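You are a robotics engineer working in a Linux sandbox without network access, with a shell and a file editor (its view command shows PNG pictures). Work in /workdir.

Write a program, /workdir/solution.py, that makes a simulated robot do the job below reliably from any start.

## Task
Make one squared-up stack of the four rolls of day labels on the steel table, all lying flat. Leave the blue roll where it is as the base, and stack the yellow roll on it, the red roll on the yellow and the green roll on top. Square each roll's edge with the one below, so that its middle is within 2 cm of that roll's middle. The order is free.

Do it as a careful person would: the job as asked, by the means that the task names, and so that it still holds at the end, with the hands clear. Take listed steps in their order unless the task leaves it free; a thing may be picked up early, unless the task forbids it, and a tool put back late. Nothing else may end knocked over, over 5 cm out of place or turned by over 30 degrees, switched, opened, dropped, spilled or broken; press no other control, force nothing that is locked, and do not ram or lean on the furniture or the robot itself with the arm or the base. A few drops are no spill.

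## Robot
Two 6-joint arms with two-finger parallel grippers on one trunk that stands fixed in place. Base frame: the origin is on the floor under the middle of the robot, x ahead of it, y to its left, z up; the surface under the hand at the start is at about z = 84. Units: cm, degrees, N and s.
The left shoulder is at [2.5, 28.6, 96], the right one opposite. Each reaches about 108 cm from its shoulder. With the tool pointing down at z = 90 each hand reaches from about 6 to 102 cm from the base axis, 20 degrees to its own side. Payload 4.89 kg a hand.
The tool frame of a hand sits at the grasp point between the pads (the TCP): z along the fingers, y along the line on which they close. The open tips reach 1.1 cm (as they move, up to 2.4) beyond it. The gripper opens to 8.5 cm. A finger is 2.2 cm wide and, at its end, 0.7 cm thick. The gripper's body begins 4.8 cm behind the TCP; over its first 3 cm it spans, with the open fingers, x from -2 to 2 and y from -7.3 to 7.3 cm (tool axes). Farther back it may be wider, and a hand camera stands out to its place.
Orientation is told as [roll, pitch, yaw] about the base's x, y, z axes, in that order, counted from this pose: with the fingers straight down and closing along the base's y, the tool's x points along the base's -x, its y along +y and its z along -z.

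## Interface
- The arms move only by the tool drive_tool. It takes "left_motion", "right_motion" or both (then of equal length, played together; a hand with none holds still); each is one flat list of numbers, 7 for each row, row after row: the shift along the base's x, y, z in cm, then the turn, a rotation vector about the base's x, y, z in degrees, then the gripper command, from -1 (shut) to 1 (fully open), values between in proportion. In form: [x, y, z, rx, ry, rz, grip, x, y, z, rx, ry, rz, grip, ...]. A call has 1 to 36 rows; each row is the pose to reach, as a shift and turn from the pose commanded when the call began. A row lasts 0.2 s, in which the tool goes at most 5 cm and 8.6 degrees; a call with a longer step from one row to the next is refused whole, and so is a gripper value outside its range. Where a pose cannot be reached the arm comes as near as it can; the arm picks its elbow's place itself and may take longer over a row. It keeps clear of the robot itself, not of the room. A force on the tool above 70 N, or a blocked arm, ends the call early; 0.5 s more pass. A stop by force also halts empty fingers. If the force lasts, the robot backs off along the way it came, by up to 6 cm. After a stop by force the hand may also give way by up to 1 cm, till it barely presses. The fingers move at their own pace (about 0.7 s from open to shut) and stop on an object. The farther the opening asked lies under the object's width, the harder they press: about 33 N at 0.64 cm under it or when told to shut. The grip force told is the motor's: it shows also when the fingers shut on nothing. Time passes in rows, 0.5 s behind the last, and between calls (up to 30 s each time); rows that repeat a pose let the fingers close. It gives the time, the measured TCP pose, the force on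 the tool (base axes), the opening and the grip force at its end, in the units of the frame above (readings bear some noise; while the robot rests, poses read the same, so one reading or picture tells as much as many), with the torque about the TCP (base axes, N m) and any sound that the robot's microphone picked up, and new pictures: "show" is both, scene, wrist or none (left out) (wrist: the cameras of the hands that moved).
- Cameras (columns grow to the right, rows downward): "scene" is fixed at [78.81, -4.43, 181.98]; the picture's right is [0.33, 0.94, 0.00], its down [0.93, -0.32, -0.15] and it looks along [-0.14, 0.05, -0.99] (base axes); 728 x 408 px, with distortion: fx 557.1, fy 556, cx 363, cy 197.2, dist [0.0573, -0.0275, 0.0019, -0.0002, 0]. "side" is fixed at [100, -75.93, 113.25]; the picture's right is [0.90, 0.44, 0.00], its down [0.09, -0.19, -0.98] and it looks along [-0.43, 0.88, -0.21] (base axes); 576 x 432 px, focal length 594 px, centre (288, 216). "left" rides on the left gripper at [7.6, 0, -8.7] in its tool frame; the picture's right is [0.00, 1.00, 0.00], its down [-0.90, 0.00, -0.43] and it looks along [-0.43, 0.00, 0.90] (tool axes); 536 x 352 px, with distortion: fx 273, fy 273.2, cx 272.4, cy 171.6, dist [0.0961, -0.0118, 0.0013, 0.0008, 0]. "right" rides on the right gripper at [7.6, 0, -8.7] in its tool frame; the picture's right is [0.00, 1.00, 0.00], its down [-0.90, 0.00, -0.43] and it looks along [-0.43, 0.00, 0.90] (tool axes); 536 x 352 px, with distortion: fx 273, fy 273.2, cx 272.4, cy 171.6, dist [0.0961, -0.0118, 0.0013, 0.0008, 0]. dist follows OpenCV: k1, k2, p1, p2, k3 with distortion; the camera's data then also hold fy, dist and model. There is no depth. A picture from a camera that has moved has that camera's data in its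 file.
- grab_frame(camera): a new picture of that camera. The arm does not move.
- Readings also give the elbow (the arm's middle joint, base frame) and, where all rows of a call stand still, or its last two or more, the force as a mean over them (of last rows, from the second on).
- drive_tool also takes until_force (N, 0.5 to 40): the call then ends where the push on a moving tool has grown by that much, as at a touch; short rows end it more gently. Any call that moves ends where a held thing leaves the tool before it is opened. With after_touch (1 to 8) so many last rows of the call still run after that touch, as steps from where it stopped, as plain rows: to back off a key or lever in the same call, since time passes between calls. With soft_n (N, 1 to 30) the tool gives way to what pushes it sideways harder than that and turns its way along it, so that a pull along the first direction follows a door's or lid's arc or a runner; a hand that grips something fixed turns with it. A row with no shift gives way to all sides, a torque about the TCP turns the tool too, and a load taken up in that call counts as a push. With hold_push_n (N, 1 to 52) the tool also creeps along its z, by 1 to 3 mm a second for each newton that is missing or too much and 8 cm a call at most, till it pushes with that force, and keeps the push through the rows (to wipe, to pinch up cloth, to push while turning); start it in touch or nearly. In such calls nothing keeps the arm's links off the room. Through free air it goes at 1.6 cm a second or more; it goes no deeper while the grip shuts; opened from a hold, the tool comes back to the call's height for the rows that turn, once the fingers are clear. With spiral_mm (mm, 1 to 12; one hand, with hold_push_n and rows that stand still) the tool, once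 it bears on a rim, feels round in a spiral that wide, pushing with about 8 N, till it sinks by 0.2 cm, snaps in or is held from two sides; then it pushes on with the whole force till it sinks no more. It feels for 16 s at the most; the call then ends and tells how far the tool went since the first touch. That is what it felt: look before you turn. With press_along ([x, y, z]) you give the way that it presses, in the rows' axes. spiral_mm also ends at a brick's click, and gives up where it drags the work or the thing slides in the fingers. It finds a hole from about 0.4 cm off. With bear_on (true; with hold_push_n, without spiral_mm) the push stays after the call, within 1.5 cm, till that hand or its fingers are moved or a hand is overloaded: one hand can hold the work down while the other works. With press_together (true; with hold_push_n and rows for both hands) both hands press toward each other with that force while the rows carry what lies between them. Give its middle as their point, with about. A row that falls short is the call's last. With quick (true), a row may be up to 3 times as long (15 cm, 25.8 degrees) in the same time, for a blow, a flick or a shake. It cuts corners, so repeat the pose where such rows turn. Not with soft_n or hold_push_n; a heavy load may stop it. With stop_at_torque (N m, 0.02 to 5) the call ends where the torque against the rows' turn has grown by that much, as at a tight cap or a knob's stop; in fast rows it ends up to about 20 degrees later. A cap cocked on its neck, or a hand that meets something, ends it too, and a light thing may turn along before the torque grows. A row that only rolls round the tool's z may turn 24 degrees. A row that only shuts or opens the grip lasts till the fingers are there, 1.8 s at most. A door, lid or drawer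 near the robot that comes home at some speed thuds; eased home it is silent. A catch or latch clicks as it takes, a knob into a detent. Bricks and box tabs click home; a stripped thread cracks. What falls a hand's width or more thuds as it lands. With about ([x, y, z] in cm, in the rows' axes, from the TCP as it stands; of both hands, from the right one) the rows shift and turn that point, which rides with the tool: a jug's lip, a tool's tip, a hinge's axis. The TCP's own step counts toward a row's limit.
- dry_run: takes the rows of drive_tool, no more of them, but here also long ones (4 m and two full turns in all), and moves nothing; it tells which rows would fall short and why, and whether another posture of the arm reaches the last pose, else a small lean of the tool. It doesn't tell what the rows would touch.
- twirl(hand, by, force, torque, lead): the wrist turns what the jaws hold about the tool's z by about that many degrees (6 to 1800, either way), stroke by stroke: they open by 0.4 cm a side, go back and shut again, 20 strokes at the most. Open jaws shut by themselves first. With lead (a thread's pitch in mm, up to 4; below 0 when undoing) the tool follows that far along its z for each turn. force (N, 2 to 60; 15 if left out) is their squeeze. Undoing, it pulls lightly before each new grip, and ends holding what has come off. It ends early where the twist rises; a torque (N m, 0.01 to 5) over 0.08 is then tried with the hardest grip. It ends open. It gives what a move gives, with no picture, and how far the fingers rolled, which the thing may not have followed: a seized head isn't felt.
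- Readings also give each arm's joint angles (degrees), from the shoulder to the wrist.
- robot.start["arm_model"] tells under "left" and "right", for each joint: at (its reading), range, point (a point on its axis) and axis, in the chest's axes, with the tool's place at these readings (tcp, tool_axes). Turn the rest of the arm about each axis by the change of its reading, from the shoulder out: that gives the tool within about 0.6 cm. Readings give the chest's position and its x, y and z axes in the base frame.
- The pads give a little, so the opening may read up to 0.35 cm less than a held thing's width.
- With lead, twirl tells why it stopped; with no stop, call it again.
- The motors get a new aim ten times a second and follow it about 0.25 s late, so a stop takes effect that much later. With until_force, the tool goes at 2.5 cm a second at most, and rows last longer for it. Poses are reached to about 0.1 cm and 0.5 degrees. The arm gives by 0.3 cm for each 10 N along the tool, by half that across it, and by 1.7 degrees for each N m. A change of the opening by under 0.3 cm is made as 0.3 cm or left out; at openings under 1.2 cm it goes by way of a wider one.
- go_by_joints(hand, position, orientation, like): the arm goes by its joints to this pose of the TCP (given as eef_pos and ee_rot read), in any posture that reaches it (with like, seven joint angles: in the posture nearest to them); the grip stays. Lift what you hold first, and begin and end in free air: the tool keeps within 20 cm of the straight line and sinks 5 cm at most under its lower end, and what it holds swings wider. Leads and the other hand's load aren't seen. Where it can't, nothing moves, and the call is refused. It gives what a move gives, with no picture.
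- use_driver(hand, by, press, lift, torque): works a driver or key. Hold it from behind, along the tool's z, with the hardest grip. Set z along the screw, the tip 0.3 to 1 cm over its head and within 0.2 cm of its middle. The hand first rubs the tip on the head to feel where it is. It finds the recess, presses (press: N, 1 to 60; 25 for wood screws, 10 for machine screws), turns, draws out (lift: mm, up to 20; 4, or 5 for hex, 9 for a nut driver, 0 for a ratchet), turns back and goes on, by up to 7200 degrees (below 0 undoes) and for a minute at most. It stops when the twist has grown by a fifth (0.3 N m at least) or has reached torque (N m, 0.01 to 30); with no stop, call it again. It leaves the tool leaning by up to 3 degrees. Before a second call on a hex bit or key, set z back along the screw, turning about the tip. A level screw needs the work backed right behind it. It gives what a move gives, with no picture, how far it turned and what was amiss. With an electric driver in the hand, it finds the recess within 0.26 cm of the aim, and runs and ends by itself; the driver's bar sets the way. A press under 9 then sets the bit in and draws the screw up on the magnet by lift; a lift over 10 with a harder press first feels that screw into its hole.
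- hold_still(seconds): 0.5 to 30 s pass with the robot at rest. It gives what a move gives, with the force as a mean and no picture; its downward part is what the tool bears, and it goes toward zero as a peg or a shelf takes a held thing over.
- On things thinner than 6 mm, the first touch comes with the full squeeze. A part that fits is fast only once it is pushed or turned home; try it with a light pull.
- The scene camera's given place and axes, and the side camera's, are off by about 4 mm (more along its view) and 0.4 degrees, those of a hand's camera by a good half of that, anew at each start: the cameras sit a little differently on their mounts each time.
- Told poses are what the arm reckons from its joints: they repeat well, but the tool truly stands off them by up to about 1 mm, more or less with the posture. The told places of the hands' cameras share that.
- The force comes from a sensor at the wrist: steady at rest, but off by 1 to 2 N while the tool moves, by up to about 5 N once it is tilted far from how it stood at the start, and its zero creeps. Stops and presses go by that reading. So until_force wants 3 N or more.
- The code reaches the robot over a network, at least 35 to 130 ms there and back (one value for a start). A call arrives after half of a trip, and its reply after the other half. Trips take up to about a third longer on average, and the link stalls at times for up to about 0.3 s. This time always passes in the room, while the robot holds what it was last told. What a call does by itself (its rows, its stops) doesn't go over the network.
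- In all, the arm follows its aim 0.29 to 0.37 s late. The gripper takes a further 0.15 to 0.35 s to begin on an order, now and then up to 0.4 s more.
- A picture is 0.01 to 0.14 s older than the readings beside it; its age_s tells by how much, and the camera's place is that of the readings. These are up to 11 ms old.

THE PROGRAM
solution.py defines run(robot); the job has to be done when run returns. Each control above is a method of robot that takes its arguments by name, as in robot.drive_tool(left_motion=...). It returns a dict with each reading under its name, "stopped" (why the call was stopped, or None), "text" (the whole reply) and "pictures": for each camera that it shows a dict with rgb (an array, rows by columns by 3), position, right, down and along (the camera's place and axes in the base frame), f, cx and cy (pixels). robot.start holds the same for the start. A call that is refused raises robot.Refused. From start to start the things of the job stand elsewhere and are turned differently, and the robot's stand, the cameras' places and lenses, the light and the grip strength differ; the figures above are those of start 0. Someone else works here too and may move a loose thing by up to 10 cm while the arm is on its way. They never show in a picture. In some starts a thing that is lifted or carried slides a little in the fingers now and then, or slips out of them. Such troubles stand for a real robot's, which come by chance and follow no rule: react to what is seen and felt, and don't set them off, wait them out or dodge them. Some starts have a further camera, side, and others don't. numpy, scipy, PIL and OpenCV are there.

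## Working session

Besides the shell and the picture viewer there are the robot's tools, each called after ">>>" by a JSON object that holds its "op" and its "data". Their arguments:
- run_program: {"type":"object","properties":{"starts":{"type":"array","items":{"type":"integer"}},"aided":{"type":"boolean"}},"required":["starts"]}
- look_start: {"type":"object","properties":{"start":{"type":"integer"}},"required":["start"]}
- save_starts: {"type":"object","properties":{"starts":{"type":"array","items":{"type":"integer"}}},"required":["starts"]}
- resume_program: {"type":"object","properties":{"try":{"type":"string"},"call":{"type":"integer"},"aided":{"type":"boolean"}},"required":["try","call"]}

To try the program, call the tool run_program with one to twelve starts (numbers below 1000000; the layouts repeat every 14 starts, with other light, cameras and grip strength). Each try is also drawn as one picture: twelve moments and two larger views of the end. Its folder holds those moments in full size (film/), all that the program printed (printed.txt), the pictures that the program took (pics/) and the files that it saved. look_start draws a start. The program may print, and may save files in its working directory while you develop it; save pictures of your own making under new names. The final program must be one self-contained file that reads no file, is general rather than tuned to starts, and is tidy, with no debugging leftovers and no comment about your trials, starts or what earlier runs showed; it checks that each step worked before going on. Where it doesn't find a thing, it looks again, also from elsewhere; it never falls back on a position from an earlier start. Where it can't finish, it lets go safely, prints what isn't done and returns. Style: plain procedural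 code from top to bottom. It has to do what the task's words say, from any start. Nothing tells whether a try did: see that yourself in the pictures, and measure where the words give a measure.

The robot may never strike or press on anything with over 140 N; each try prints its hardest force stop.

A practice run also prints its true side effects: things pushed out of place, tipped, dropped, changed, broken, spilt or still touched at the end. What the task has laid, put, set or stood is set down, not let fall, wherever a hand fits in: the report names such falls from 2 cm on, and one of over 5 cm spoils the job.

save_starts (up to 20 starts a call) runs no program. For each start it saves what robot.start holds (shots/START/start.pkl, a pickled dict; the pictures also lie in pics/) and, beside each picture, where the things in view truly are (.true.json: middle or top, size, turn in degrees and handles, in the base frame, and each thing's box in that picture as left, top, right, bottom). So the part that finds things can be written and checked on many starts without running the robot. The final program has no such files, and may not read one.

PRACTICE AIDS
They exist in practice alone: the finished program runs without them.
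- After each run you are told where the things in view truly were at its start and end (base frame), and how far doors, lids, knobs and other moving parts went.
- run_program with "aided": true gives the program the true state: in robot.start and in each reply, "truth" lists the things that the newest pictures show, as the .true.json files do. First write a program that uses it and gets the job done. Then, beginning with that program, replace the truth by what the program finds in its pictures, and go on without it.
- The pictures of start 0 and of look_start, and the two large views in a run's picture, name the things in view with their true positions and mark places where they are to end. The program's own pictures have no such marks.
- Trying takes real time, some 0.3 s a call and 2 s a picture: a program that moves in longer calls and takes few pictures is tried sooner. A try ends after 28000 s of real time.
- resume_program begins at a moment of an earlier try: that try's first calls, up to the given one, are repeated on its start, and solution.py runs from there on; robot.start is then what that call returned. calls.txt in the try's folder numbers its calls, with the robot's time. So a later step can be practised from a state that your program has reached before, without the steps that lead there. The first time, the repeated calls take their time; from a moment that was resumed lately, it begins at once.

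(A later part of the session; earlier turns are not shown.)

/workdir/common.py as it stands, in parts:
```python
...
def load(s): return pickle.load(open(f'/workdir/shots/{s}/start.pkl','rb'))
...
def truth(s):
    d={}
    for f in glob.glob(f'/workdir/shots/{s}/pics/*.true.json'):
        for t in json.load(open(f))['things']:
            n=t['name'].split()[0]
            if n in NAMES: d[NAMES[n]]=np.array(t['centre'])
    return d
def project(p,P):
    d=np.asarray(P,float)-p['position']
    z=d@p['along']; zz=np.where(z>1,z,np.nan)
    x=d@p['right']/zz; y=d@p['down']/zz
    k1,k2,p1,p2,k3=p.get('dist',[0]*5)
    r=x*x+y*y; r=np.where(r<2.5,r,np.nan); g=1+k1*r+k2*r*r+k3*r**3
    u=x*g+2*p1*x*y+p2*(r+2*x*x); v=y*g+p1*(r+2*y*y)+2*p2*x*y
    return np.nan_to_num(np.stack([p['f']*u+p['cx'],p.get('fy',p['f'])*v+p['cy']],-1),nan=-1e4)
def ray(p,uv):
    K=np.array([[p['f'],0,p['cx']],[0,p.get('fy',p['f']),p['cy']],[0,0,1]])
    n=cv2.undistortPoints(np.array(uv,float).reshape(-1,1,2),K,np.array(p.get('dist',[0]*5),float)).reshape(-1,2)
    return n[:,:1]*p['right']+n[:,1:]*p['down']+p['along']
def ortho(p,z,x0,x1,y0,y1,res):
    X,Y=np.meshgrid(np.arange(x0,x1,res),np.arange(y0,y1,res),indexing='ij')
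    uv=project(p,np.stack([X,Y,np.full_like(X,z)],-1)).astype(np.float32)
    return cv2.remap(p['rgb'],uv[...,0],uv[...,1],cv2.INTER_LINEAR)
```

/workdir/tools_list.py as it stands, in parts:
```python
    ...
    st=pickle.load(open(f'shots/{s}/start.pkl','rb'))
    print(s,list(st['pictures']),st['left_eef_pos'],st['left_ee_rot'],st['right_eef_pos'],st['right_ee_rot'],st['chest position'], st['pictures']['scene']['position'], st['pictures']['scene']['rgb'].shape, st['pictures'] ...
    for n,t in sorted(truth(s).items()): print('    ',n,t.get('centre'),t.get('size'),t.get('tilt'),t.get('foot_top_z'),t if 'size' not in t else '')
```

View /workdir/pics/o.png

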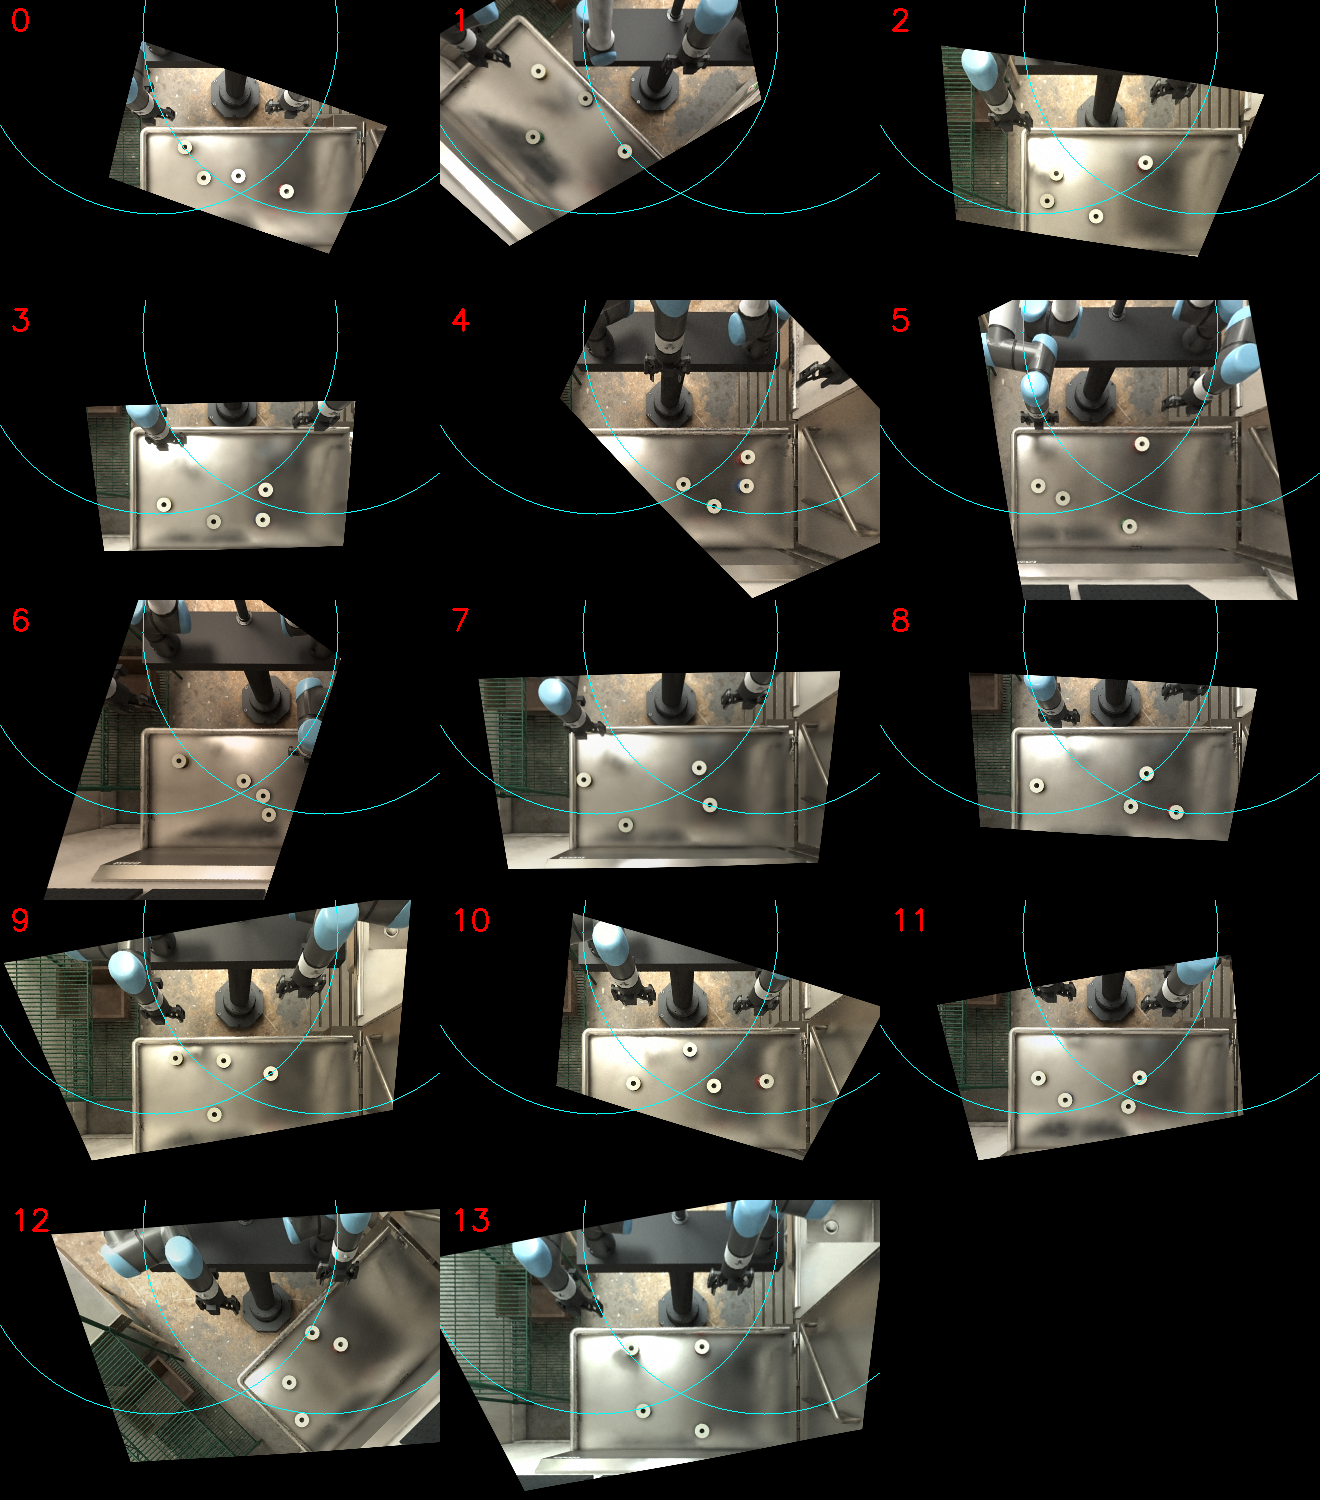

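```bash
cd /workdir; python3 - <<'E'
from common import *
ims=[]
for s in (5,19,33,47):
    st=load(s)
    row=[]
    for c in ('scene','side'):
        p=st['pictures'][c]; print(s,c,p['position'],p['rgb'].shape,p['f'])
        im=np.zeros((432,728,3),np.uint8); a=p['rgb']; im[:a.shape[0],:a.shape[1]]=a
        row.append(im)
    ims.append(np.hstack(row))
cv2.imwrite('pics/o.png',np.vstack(ims)[:,:728+576,::-1])
for s in range(60):
    st=load(s); print(s,list(st['pictures'])[3:],end=' ')
E
```

```text
5 scene [ 86.38 -34.   190.3 ] (408, 728, 3) 347.1
5 side [106.24 -98.36 124.25] (432, 576, 3) 593.5
19 scene [ 75.58 -33.23 201.05] (408, 728, 3) 412.5
19 side [ 66.76 -90.36 177.77] (432, 576, 3) 509.4
33 scene [ 87.97 -45.78 184.77] (408, 728, 3) 391.4
33 side [-29.81 -82.59 125.64] (432, 576, 3) 593.5
47 scene [101.04 -22.74 187.97] (408, 728, 3) 411.0
47 side [ 19.32 -84.65 127.44] (432, 576, 3) 524.4
0 ['side'] 1 ['side'] 2 ['side'] 3 ['side'] 4 ['side'] 5 ['side'] 6 ['side'] 7 ['side'] 8 ['side'] 9 ['side'] 10 ['side'] 11 ['side'] 12 ['side'] 13 ['side'] 14 ['side'] 15 ['side'] 16 ['side'] 17 ['side'] 18 ['side'] 19 ['side'] 20 ['side'] 21 ['side'] 22 ['side'] 23 ['side'] 24 ['side'] 25 ['side'] 26 ['side'] 27 ['side'] 28 ['side'] 29 ['side'] 30 ['side'] 31 ['side'] 32 ['side'] 33 ['side'] 34 ['side'] 35 ['side'] 36 ['side'] 37 ['side'] 38 ['side'] 39 ['side'] 40 ['side'] 41 ['side'] 42 ['side'] 43 ['side'] 44 ['side'] 45 ['side'] 46 ['side'] 47 ['side'] 48 ['side'] 49 ['side'] 50 ['side'] 51 ['side'] 52 ['side'] 53 ['side'] 54 ['side'] 55 ['side'] 56 ['side'] 57 ['side'] 58 ['side'] 59 ['side'] 
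```

View /workdir/pics/o.png

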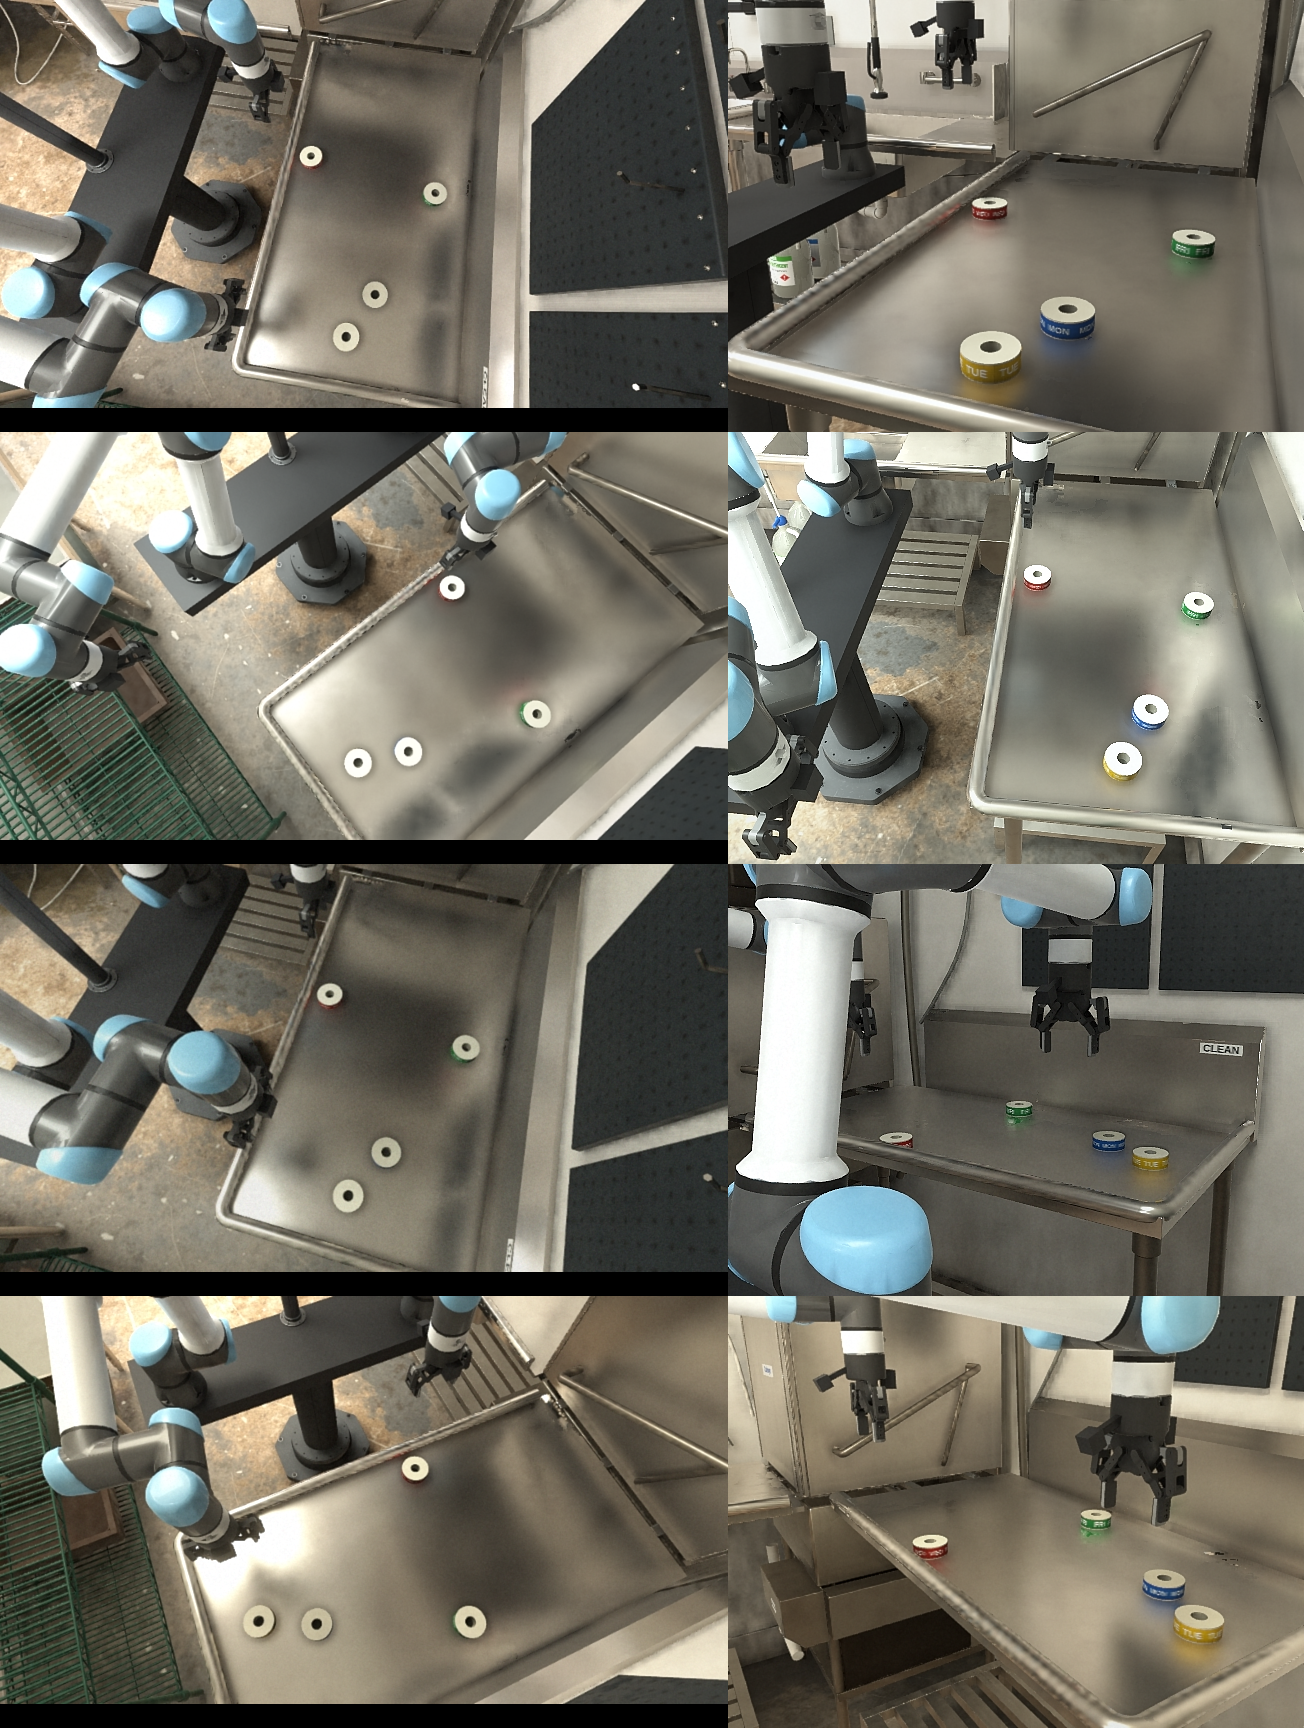

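```bash
cd /workdir; python3 - <<'E'
from common import *
np.set_printoptions(precision=1,suppress=True)
def tri(*obs):
    A=np.zeros((3,3));b=np.zeros(3)
    for s,c,uv in obs:
        p=load(s)['pictures'][c]; d=ray(p,uv)[0]; d/=np.linalg.norm(d); M=np.eye(3)-np.outer(d,d); A+=M; b+=M@p['position']
    P=np.linalg.solve(A,b)
    return P,[np.linalg.norm(project(load(s)['pictures'][c],P)-uv).round(1) for s,c,uv in obs]
print('handle low',tri((5,'side',(1037-728,112)),(47,'side',(836-728,1450-1296)),(19,'scene',(572,468-432)),(47,'scene',(565,1380-1296))))
print('handle top',tri((5,'side',(1207-728,35)),(47,'side',(972-728,1368-1296))))
print('rim end',tri((5,'scene',(313,43)),(19,'scene',(543,484-432)),(33,'scene',(343,875-864)),(47,'scene',(536,1392-1296)),(47,'side',(836-728,1498-1296))))
print('rim corner',tri((5,'scene',(239,366)),(19,'scene',(264,707-432)),(33,'scene',(223,1218-864)),(47,'scene',(181,1541-1296)),(19,'side',(976-728,803-432)),(33,'side',(1160-728,1207-864))))
print('peg1',tri((5,'scene',(619,173)),(33,'scene',(698,952-864))))
print('peg2',tri((5,'scene',(637,386)),(33,'scene',(708,1178-864))))
print('back left corner',tri((5,'scene',(481,56)),(19,'scene',(703,625-432)),(33,'scene',(528,908-864)),(5,'side',(1256-728,179)),(47,'scene',(683,1570-1296))))
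print('clean',tri((5,'scene',(485,368)),(33,'scene',(509,1241-864)),(33,'side',(1200-728,1048-864))))
# hand crops with tool axes
ims=[]
for s,c,h in [(5,'side','left'),(47,'side','left'),(47,'side','right'),(33,'side','right'),(6,'side','left'),(2,'side','left'),(3,'side','right'),(19,'side','left')]:
    st=load(s);p=st['pictures'][c];T=np.array(st[h+'_eef_pos']);R=np.diag([-1.,1,-1])
    c0=project(p,T+[0,0,8]); sc=p['f']/((T-p['position'])@p['along']); k=13/sc
    M=np.array([[k,0,180-k*c0[0]],[0,k,180-k*c0[1]]])
    im=cv2.warpAffine((255*(p['rgb']/255.)**0.6).astype(np.uint8),M,(360,360),flags=cv2.INTER_CUBIC)
    f=lambda v:tuple(np.round(M@np.append(project(p,T+R@np.array(v,float)),1)).astype(int).tolist())
    cv2.line(im,f([0,0,0]),f([5,0,0]),(255,0,0));cv2.line(im,f([0,0,0]),f([0,5,0]),(0,255,0));cv2.line(im,f([0,0,0]),f([0,0,-15]),(0,0,255))
    cv2.circle(im,f([7.6,0,-8.7]),3,(255,255,0),-1)
    cv2.putText(im,f'{s}{h}',(5,20),0,.6,(255,0,0),2)
    ims.append(im)
cv2.imwrite('pics/o.png',np.vstack([np.hstack(ims[:4]),np.hstack(ims[4:])])[...,::-1])
E
```

```text
handle low (array([58.3, 54.5, 98.6]), [np.float64(0.7), np.float64(7.3), np.float64(2.6), np.float64(4.5)])
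handle top (array([100.1,  57.7, 119. ]), [np.float64(0.3), np.float64(0.3)])
rim end (array([54.4, 53.1, 87.9]), [np.float64(2.4), np.float64(3.7), np.float64(3.8), np.float64(1.6), np.float64(3.3)])
rim corner (array([ 56.1, -52.8,  86.9]), [np.float64(0.9), np.float64(4.7), np.float64(4.1), np.float64(1.4), np.float64(2.7), np.float64(2.7)])
peg1 (array([111.3, -15.2, 154.6]), [np.float64(1.0), np.float64(1.3)])
peg2 (array([111.3, -36. , 154.7]), [np.float64(2.6), np.float64(3.3)])
back left corner (array([114.4,  59.4,  84.3]), [np.float64(3.5), np.float64(4.3), np.float64(1.5), np.float64(4.6), np.float64(8.9)])
clean (array([114.7, -41.2, 104.3]), [np.float64(0.6), np.float64(1.7), np.float64(1.0)])
```

View /workdir/pics/o.png

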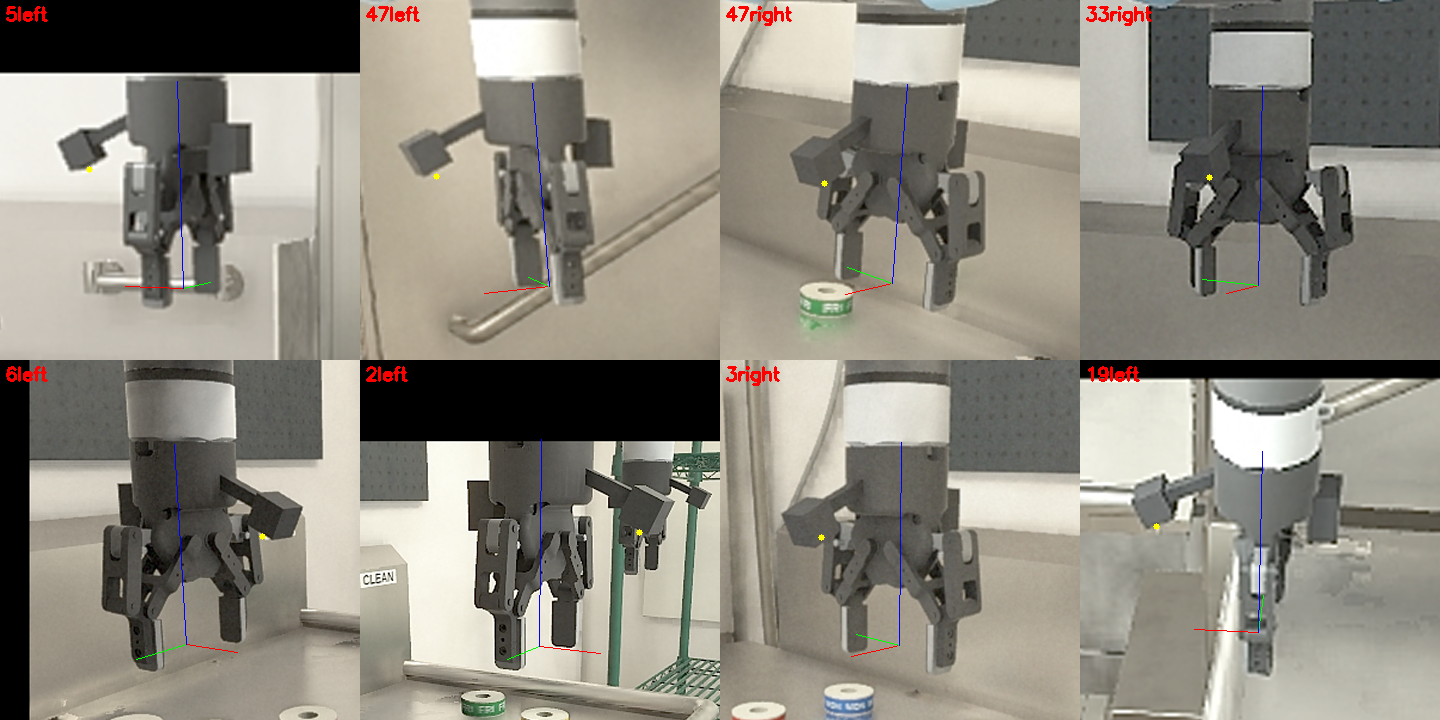

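```bash
cd /workdir; python3 - <<'E'
from common import *
ims=[]
for s,c,n in [(1,'right','yellow'),(2,'left','red'),(2,'right','yellow'),(5,'left','red'),(0,'right','yellow'),(2,'scene','yellow'),(13,'scene','yellow'),(15,'scene','blue'),(0,'side','blue'),(4,'side','yellow')]:
    st=load(s);p=st['pictures'][c];t=truth(s)[n]
    im=ortho(p,86.7,t[0]-7,t[0]+7,t[1]-7,t[1]+7,0.05)
    for r in (1.27,3.6):
        for a in np.arange(0,6.28,.3): cv2.circle(im,(int(140+r*20*np.cos(a)),int(140+r*20*np.sin(a))),1,(255,0,255),-1)
    ims.append(im)
cv2.imwrite('pics/o.png',np.vstack([np.hstack(ims[:5]),np.hstack(ims[5:])])[...,::-1])
E
```

```text
(no output)
```

View /workdir/pics/o.png

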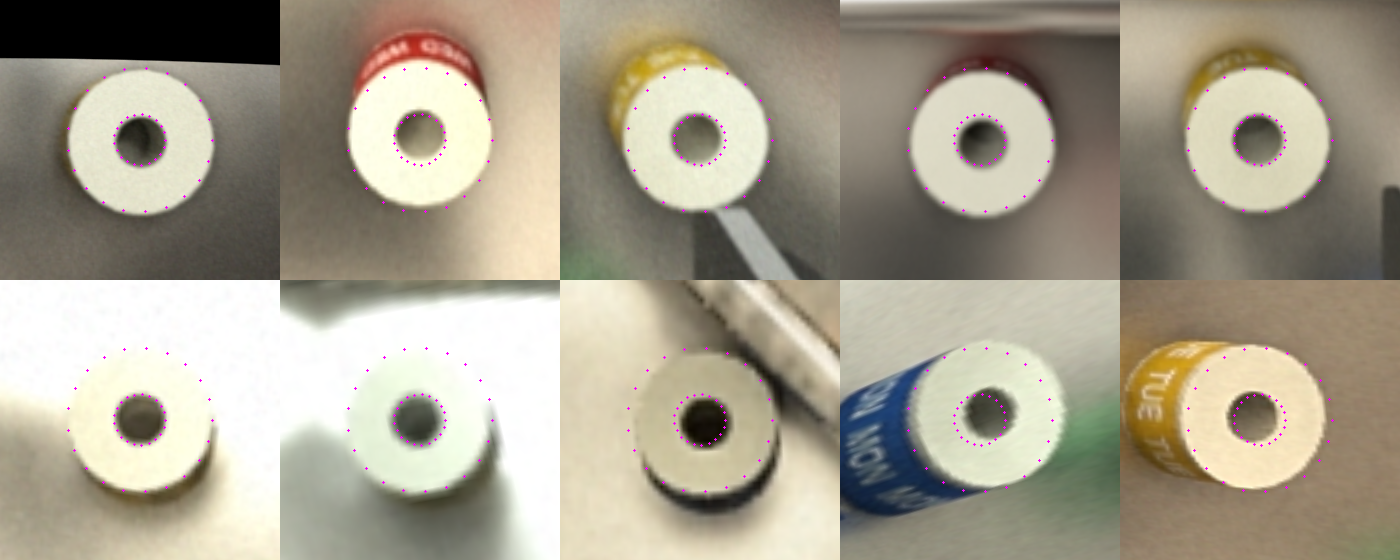

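```bash
cd /workdir; cat > vis.py <<'E'
import cv2
import numpy as np
from scipy.ndimage import gaussian_filter1d, maximum_filter
from scipy.optimize import least_squares

TABLE_Z = 84.0
ROLL_R, CORE_R, ROLL_H = 3.6, 1.27, 2.7
UP = np.array([0.0, 0.0, 1.0])
HUES = {"red": 0.0, "yellow": 48.0, "green": 140.0, "blue": 218.0}


def unit(v):
    return v / np.linalg.norm(v, axis=-1, keepdims=True)


def project(pic, points):
    d = points - pic["position"]
    depth = np.maximum(d @ pic["along"], 1e-3)
    x, y = d @ pic["right"] / depth, d @ pic["down"] / depth
    k1, k2, p1, p2, k3 = pic.get("dist", np.zeros(5))
    r = x * x + y * y
    gain = 1 + k1 * r + k2 * r ** 2 + k3 * r ** 3
    u = pic["cx"] + pic["f"] * (x * gain + 2 * p1 * x * y + p2 * (r + 2 * x * x))
    v = pic["cy"] + pic.get("fy", pic["f"]) * (y * gain + p1 * (r + 2 * y * y) + 2 * p2 * x * y)
    widest = 1.5 * (pic["cx"] ** 2 + pic["cy"] ** 2) / pic["f"] ** 2
    return np.where(r < widest, u, -9).astype(np.float32), np.where(r < widest, v, -9).astype(np.float32)


def sample(pic, points):
    u, v = project(pic, points)
    rgb = cv2.remap(pic["rgb"].astype(np.float32), u, v, cv2.INTER_LINEAR)
    rows, cols = pic["rgb"].shape[:2]
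    rgb[(u < 1) | (v < 1) | (u > cols - 2) | (v > rows - 2)] = np.nan
    return rgb


def spokes(axis, count=60):
    a = unit(np.cross(axis, [0.6, 0.8, 0.01]))
    turn = np.linspace(0, 2 * np.pi, count, endpoint=False)[:, None]
    return np.cos(turn) * a + np.sin(turn) * np.cross(axis, a)


def level_grid(low, high, z, step):
    x, y = np.meshgrid(np.arange(low[0], high[0], step), np.arange(low[1], high[1], step), indexing="ij")
    return np.dstack([x, y, np.full_like(x, z)])


def ring_candidates(pic, grid, count):
    step = grid[1, 0, 0] - grid[0, 0, 0]
    white = cv2.GaussianBlur(sample(pic, grid).min(axis=2), (0, 0), 0.15 / step)
    gx, gy = np.nan_to_num(np.gradient(np.log(white + 30), step))
    size = np.hypot(gx, gy) + 0.06
    gx, gy = gx / size, gy / size
    span = np.arange(-int(4.2 / step), int(4.2 / step) + 1) * step
    dx, dy = np.meshgrid(span, span, indexing="ij")
    radius, turn = np.hypot(dx, dy), np.arctan2(dy, dx)

    def band(r, width, image, weight):
        kernel = np.exp(-0.5 * ((radius - r) / width) ** 2)
        return cv2.filter2D(image.astype(np.float32), -1, (kernel * weight / kernel.sum()).astype(np.float32))

    core = band(CORE_R, 0.15, gx, np.cos(turn)) + band(CORE_R, 0.15, gy, np.sin(turn))
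    edge = band(ROLL_R, 0.2, gx * gx - gy * gy, np.cos(2 * turn)) + band(ROLL_R, 0.2, 2 * gx * gy, np.sin(2 * turn))
    score = core + edge - 0.5 * band(2.4, 0.25, gx * gx + gy * gy, 1)
    peaks = (score == maximum_filter(score, int(3 / step))) & (score > 0.45)
    return grid[peaks][np.argsort(-score[peaks])[:count]]


def ring_edges(pic, top, axis, reach):
    out = spokes(axis)
    pixel = np.linalg.norm(top - pic["position"]) / pic["f"]
    steps = np.arange(-reach, reach + 0.01, 0.025)
    rays, radii = [], []
    for radius, way in ((ROLL_R, 1), (CORE_R, -1)):
        profile = sample(pic, top + out[:, None] * (radius + way * steps)[:, None])
        face = sample(pic, top + out[:, None] * (radius - way * (reach + 0.15)))
        away = np.linalg.norm(profile - face, axis=2) if way > 0 else (face - profile).sum(axis=2) / 1.7
        slope = np.nan_to_num(gaussian_filter1d(away, max(0.05, 0.5 * pixel) / 0.025, order=1, mode="nearest"))
        best = slope.argmax(axis=1)
        sharp = (slope.max(axis=1) * max(0.1, pixel) / 0.025 > 5) & (best > 1) & (best < len(steps) - 2)
        points = top + out * (radius + way * steps[best])[:, None]
        rays.append(points[sharp] - pic["position"])
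        radii.append(np.full(sharp.sum(), radius))
    return np.vstack(rays), np.concatenate(radii)


def fit_ring(pic, top, axis=UP, free_height=False, free_lean=False):
    eye = pic["position"]
    slack = max(0.07, 0.6 * np.linalg.norm(top - eye) / pic["f"])
    stiff = np.array([0, 0, 0.02 if free_height else 50, 0.3 if free_lean else 500, 0.3 if free_lean else 500])
    for reach in (0.9, 0.6, 0.4, 0.4):
        rays, radii = ring_edges(pic, top, axis, reach)
        if len(radii) < 40:
            return None
        across = spokes(axis, 4)[:2]

        def misfit(change):
            middle, normal = top + change[:3], unit(axis + change[3:] @ across)
            hits = eye + rays * ((middle - eye) @ normal / (rays @ normal))[:, None]
            return np.append(np.linalg.norm(hits - middle, axis=1) - radii, stiff * change)

        fit = least_squares(misfit, np.zeros(5), loss="cauchy", f_scale=slack * reach / 0.6, max_nfev=25, x_scale="jac")
        top, axis = top + fit.x[:3], unit(axis + fit.x[3:] @ across)
    close = np.abs(fit.fun[:-5]) < 1.5 * slack
    outer, inner = close[radii == ROLL_R].sum() / 60, close[radii == CORE_R].sum() / 60
    face = sample(pic, top + spokes(axis)[:, None] * np.array([2.0, 2.4, 2.8])[:, None]).reshape(-1, 3)
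    white = np.nanmedian(face, axis=0)
    even = np.mean(np.linalg.norm(face - white, axis=1) < 0.12 * np.linalg.norm(white))
    return dict(top=top, axis=axis, outer=outer, inner=inner, even=even, white=white)


def wall_votes(pic, top, axis, white):
    out = spokes(axis, 90)
    wall = top + ROLL_R * out[:, None] - np.linspace(0.5, ROLL_H - 0.4, 7)[:, None] * axis
    facing = np.sum(unit(pic["position"] - wall[:, 3]) * out, axis=1) > 0.12
    if facing.sum() < 8:
        return dict.fromkeys(HUES, 0.0)
    hue, rich, light = cv2.split(cv2.cvtColor(np.nan_to_num(sample(pic, wall[facing]) / white).astype(np.float32), cv2.COLOR_RGB2HSV))
    vivid = (rich > 0.4) & (rich * light > 0.1)
    return {c: np.mean(vivid & (np.abs((hue - h + 180) % 360 - 180) < (20 if h < 90 else 35))) for c, h in HUES.items()}
E
cat > t_vis.py <<'E'
from common import load,truth
from vis import *
import sys,time
np.set_printoptions(precision=2,suppress=True)
grid=level_grid((0,-110),(125,110),86.7,0.25)
rows=[]
t0=time.time()
for s in range(60):
    st=load(s);T=truth(s)
    for c,p in st['pictures'].items():
        got=set()
        for cand in ring_candidates(p,grid,10):
            r=fit_ring(p,cand,free_height=c in('left','right'))
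            n=min(T,key=lambda n:np.linalg.norm(T[n][:2]-cand[:2])); true=np.linalg.norm(T[n][:2]-cand[:2])<3
            if r is None:
                if true: print('nofit',s,c,n)
                continue
            v=wall_votes(p,r['top'],r['axis'],r['white'])
            if true: got.add(n)
            rows.append((s,c,n,true,r['top']-T[n]-[0,0,1.35],r['outer'],r['inner'],r['even'],r['white'],v))
        if c=='scene' and len(got)<4: print('missed',s,set(T)-got)
print(time.time()-t0)
import pickle;pickle.dump(rows,open('rows.pkl','wb'))
for c in ('scene','side','left','right'):
    R=[r for r in rows if r[1]==c and r[3]]
    q=np.array([r[5:8] for r in R]); e=np.array([r[4] for r in R])
    print(c,len(R),'pcts',np.percentile(q,[0,5,25,50],axis=0).T.tolist())
    ok=(q[:,0]>.55)&(q[:,1]>.6)
    print('  err mean',e[ok].mean(0),'sd',e[ok].std(0),'max',abs(e[ok]).max(0))
    F=[r for r in rows if r[1]==c and not r[3]]
    F.sort(key=lambda r:-(r[5]+r[6]+r[7]))
    print('  false',len(F),[(r[0],round(r[5],2),round(r[6],2),round(r[7],2),int(r[8].mean())) for r in F[:5]])
    right=np.array([r[9][r[2]] for r in R]); wrong=np.array([max(v for k,v in r[9].items() if k!=r[2]) for r in R])
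    print('  colour right',np.percentile(right,[0,5,25,50]),'wrong',np.percentile(wrong,[50,95,99,100]))
E
python3 t_vis.py 2>&1 | sed 's/np.float64//g' | tail -60
```

```text
91.37686967849731
scene 240 pcts [[0.5833333333333334, 0.95, 1.0, 1.0], [0.85, 1.0, 1.0, 1.0], [0.6444444444444445, 1.0, 1.0, 1.0]]
  err mean [-0.13 -0.08  0.05] sd [0.44 0.4  0.  ] max [1.21 0.98 0.05]
  false 329 [(30, (0.77), (0.87), (0.9), 132), (13, (0.8), (0.93), (0.73), 126), (51, (0.68), (0.88), (0.9), 173), (47, (0.73), (0.82), (0.91), 172), (30, (0.7), (0.75), (0.93), 128)]
  colour right [0.   0.   0.   0.04] wrong [0.   0.   0.01 0.04]
side 236 pcts [[0.48333333333333334, 0.6166666666666667, 0.7, 0.7833333333333333], [0.4, 0.8125, 0.9333333333333333, 0.9833333333333333], [0.15555555555555556, 0.9763888888888889, 1.0, 1.0]]
  err mean [-0.03 -0.03  0.05] sd [0.55 0.73 0.  ] max [2.   2.13 0.05]
  false 275 [(15, (0.98), (1.0), (1.0), 241), (15, (0.92), (1.0), (1.0), 225), (9, (0.77), (0.95), (1.0), 196), (9, (0.58), (1.0), (1.0), 180), (23, (0.52), (0.98), (0.96), 153)]
  colour right [0.03 0.31 0.52 0.71] wrong [0. 0. 0. 0.]
left 111 pcts [[0.18333333333333332, 0.3666666666666667, 0.75, 0.9], [0.18333333333333332, 0.525, 0.9833333333333333, 1.0], [0.0, 0.49722222222222223, 0.9833333333333333, 1.0]]
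  err mean [-0.26  0.01  0.17] sd [0.29 0.24 0.32] max [1.02 0.82 1.16]
  false 149 [(30, (0.57), (0.8), (0.32), 145), (58, (0.68), (0.75), (0.25), 83), (14, (0.3), (0.35), (0.92), 69), (49, (0.22), (0.42), (0.92), 59), (53, (0.25), (0.38), (0.91), 52)]
  colour right [0.06 0.24 0.5  0.67] wrong [0.   0.   0.   0.01]
right 106 pcts [[0.35, 0.42083333333333334, 0.7, 0.875], [0.25, 0.5458333333333334, 1.0, 1.0], [0.13333333333333333, 0.5194444444444445, 0.9555555555555556, 1.0]]
  err mean [-0.24 -0.13  0.16] sd [0.23 0.22 0.26] max [0.84 0.82 0.86]
  false 118 [(40, (0.52), (0.67), (0.38), 116), (10, (0.42), (0.33), (0.77), 88), (6, (0.35), (0.53), (0.63), 115), (26, (0.35), (0.28), (0.87), 60), (21, (0.32), (0.28), (0.89), 44)]
  colour right [0.   0.2  0.46 0.74] wrong [0. 0. 0. 0.]
```

```bash
cd /workdir; python3 - <<'E'
from common import *
rows=pickle.load(open('rows.pkl','rb'))
F=[r for r in rows if not r[3]]
F.sort(key=lambda r:-(r[5]+r[6]+r[7]))
ims=[]
for r in F[:24]:
    t=truth(r[0])[r[2]]+r[4]; p=load(r[0])['pictures'][r[1]]
    im=ortho(p,86.7,t[0]-7.5,t[0]+7.5,t[1]-7.5,t[1]+7.5,0.1)[:150,:150].copy()
    cv2.putText(im,f'{r[0]}{r[1]} {t[0]:.0f},{t[1]:.0f}',(2,12),0,.45,(255,0,0),1);cv2.putText(im,f'{r[5]:.2f} {r[6]:.2f} {r[7]:.2f}',(2,145),0,.45,(255,0,0),1)
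    ims.append(im)
cv2.imwrite('pics/o.png',np.vstack([np.hstack(ims[i:i+8]) for i in (0,8,16)])[...,::-1])
E
```

```text
(no output)
```

View /workdir/pics/o.png

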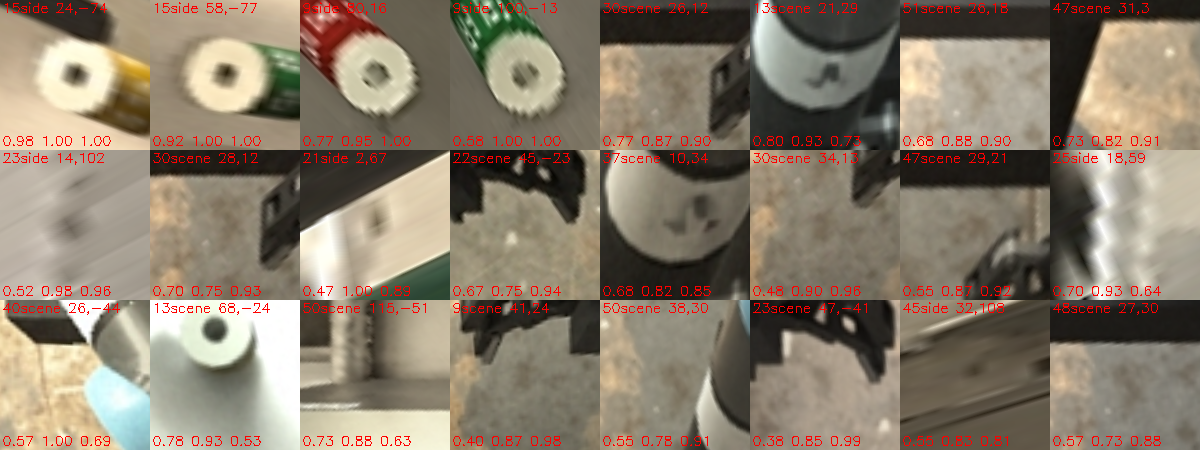

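```bash
cd /workdir; python3 - <<'E'
from common import *
ims=[]
for s,c in [(5,'scene'),(19,'scene'),(33,'scene'),(47,'scene'),(5,'right'),(33,'right'),(19,'side'),(5,'side')]:
    p=load(s)['pictures'][c]
    im=ortho(p,86.5,45,75,-65,-35,0.1)[:300,:300].copy()
    for k in range(0,300,50): im[k,:8]=(255,0,0); im[:8,k]=(255,0,0); im[k::300,::10]=(255,0,0); im[::10,k::300]=(255,0,0)
    ims.append(im)
for s,c in [(5,'scene'),(19,'scene'),(33,'scene'),(47,'scene')]:
    p=load(s)['pictures'][c]
    im=ortho(p,86.5,45,75,40,70,0.1)[:300,:300].copy()
    for k in range(0,300,50): im[k::300,::10]=(255,0,0); im[::10,k::300]=(255,0,0)
    ims.append(im)
cv2.imwrite('pics/o.png',np.vstack([np.hstack(ims[i:i+4]) for i in (0,4,8)])[...,::-1])
E
```

```text
(no output)
```

View /workdir/pics/o.png

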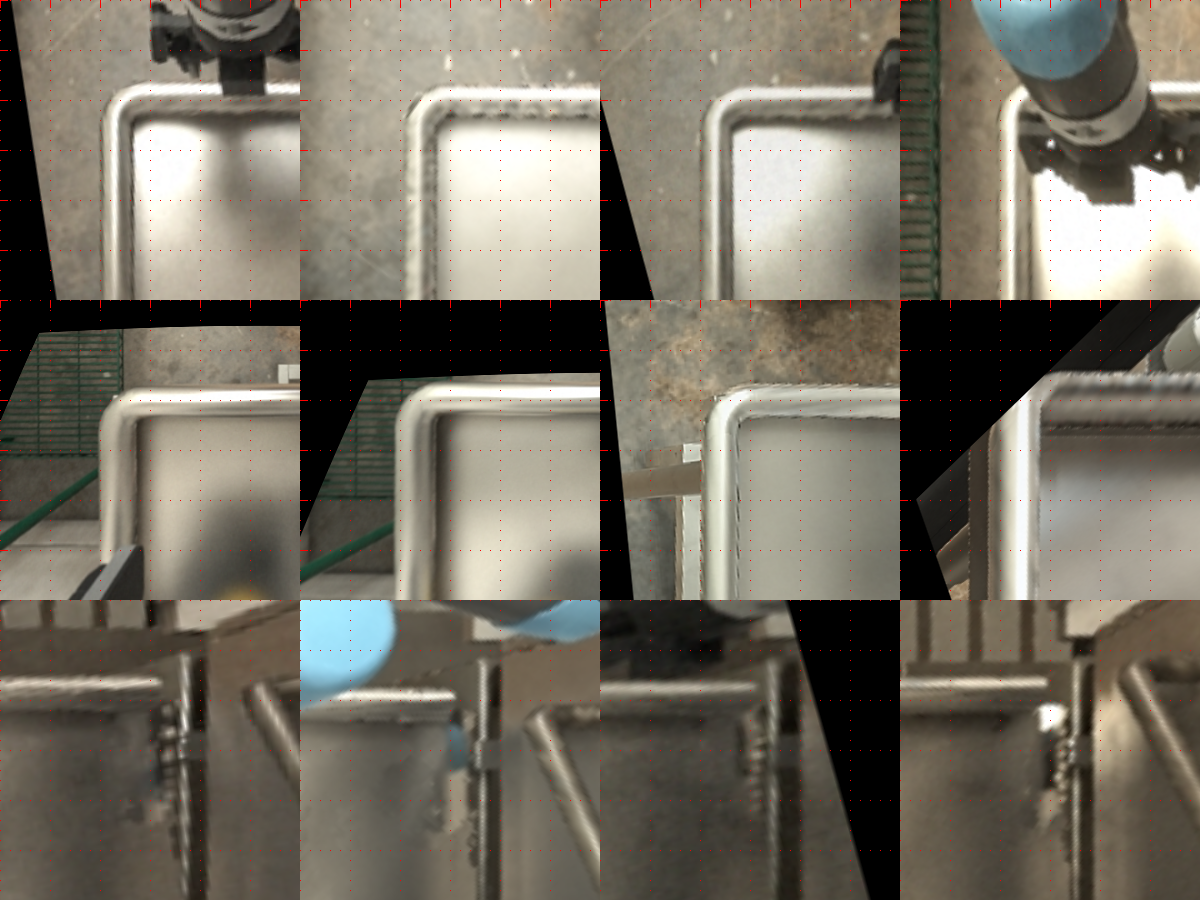

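```bash
cd /workdir; cat >> vis.py <<'E'


def find_table(pictures):
    step, half = 0.5, 170.0
    grid = level_grid((-half, -half), (half, half), 86.4, step)
    edges = np.zeros(grid.shape, np.float32)
    for name, pic in pictures.items():
        grey = cv2.GaussianBlur(sample(pic, grid).mean(axis=2), (0, 0), 0.6)
        if name in ("left", "right"):
            grey[project(pic, grid)[1] > pic["cy"]] = np.nan
        gx, gy = np.nan_to_num(np.gradient(np.log(grey + 30), step))
        size = gx * gx + gy * gy
        edges += np.dstack([gx * gx - gy * gy, 2 * gx * gy, size]) / (size + 0.01)[..., None] * (1 if name == "scene" else 0.5)

    def fit(yaw):
        c, s = np.cos(yaw), np.sin(yaw)
        mid = half / step
        turn = np.array([[c, s, mid * (1 - c - s)], [-s, c, mid * (1 + s - c)]])
        turned = cv2.warpAffine(edges, turn, edges.shape[:2], flags=cv2.INTER_LINEAR | cv2.WARP_INVERSE_MAP)
        lined = cv2.integral(turned[..., 0] * np.cos(2 * yaw) + turned[..., 1] * np.sin(2 * yaw), sdepth=cv2.CV_64F)
        rough = cv2.integral(turned[..., 2], sdepth=cv2.CV_64F)
        first, count = int(60 / step), int(160 / step)

        def box(sums, a0, a1, b0, b1):
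            i0, i1, j0, j1 = (slice(first + round(v / step), first + round(v / step) + count) for v in (a0, a1 + step, b0, b1 + step))
            return sums[i1, j1] - sums[i0, j1] - sums[i1, j0] + sums[i0, j0]

        score = (box(lined, -1.5, 1.5, 3, 108) - box(lined, 3, 58, -1.5, 1.5) - 0.5 * box(lined, 0, 55, 111, 114)
                 - 0.5 * box(rough, 2.5, 6, 3, 108) - 0.5 * box(rough, 3, 58, 2.5, 6) - 0.2 * box(rough, 3, 56, 3, 106)
                 - 0.5 * box(lined, -6, -2.5, 3, 108) + 0.5 * box(lined, 3, 58, -6, -2.5))
        i, j = np.unravel_index(score.argmax(), score.shape)
        a, b = (first + i) * step - half, (first + j) * step - half
        return score.max() * step ** 2, yaw, np.array([c * a - s * b, s * a + c * b, 0.0])

    rough_fits = [fit(np.radians(d)) for d in range(-100, 101, 2)]
    best = max(rough_fits, key=lambda f: f[0])
    second = max((f for f in rough_fits if abs(f[1]-best[1])>0.1), key=lambda f: f[0])
    return max((fit(best[1] + np.radians(d)) for d in np.arange(-1.5, 1.6, 0.25)), key=lambda f: f[0]),second[0]
E
cat > t_tab.py <<'E'
from common import load,truth
from vis import *
import sys,time
for L in range(14):
    out=[]
    for s in range(L,60,14):
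        P=load(s)['pictures']; t0=time.process_time()
        (sc,yaw,o),sec=find_table({k:v for k,v in P.items() if k!='side'})
        out.append(f'[{sc:.0f}/{sec:.0f} {np.degrees(yaw):.1f} {o[0]:.1f} {o[1]:.1f}]')
    print(L,*out,round(time.process_time()-t0,1))
E
python3 t_tab.py
```

```text
0 [41/34 85.2 21.7 -47.0] [74/37 90.0 21.0 -14.5] [29/24 -97.0 61.1 91.2] [65/50 -90.0 -58.0 22.0] [57/50 90.0 24.0 -33.5] 2.2
1 [39/29 -15.8 -83.6 18.4] [38/34 101.2 -28.2 -60.7] [20/18 -40.5 50.6 5.4] [104/54 88.8 19.9 -28.4] [49/48 -37.8 23.3 43.9] 2.8
2 [68/49 92.5 27.9 -53.3] [54/49 99.5 29.4 -51.4] [42/33 90.0 53.5 41.0] [48/37 91.2 22.9 -16.0] [43/32 96.0 27.7 -52.9] 2.8
3 [62/50 -93.0 -55.9 32.5] [55/36 -91.8 48.0 -51.0] [34/31 -85.8 -59.4 -3.9] [45/41 82.8 -9.5 -78.4] [46/38 82.0 -11.3 -87.8] 2.4
4 [41/26 -80.8 53.2 -18.7] [53/42 86.2 20.7 -13.4] [39/38 -16.8 -91.6 23.4] [91/56 88.5 21.6 -14.6] 2.3
5 [66/39 -91.8 42.5 -50.8] [102/64 90.0 21.0 -27.0] [58/45 -93.0 46.8 -52.0] [27/25 90.0 -6.5 -27.0] 2.9
6 [23/19 0.8 48.1 30.1] [37/28 -90.0 -58.5 61.0] [36/33 91.8 27.7 -38.2] [74/57 91.8 22.9 -45.8] 2.6
7 [28/20 -90.0 -58.5 21.0] [55/47 86.8 21.2 -15.2] [63/40 88.0 22.2 -79.8] [46/26 90.0 22.0 -33.0] 2.3
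8 [28/24 -90.0 -58.0 55.5] [37/24 -97.2 -63.3 -41.8] [54/38 95.8 26.0 -34.1] [29/21 -12.3 -71.6 66.2] 2.8
9 [39/33 93.5 22.9 -31.2] [40/40 90.0 22.5 -32.5] [33/26 -90.0 -92.0 28.0] [92/67 88.2 20.0 -15.1] 3.1
10 [66/44 87.0 21.7 -15.7] [43/34 95.0 24.4 -55.6] [60/32 90.0 22.5 -1.5] [92/50 90.0 21.0 -32.0] 3.7
11 [77/55 95.2 99.1 58.3] [56/51 -85.0 -58.9 -3.6] [27/26 84.2 22.1 -4.7] [36/30 82.8 21.5 -16.9] 2.7
12 [48/45 83.0 -6.9 50.7] [29/22 47.5 -3.1 69.9] [50/24 88.2 20.0 -15.6] [69/45 90.0 20.5 -23.5] 2.5
13 [40/37 -100.5 -86.8 42.0] [28/22 38.2 -38.2 17.0] [33/32 79.0 21.0 42.8] [45/31 90.0 20.5 -31.0] 2.8
```

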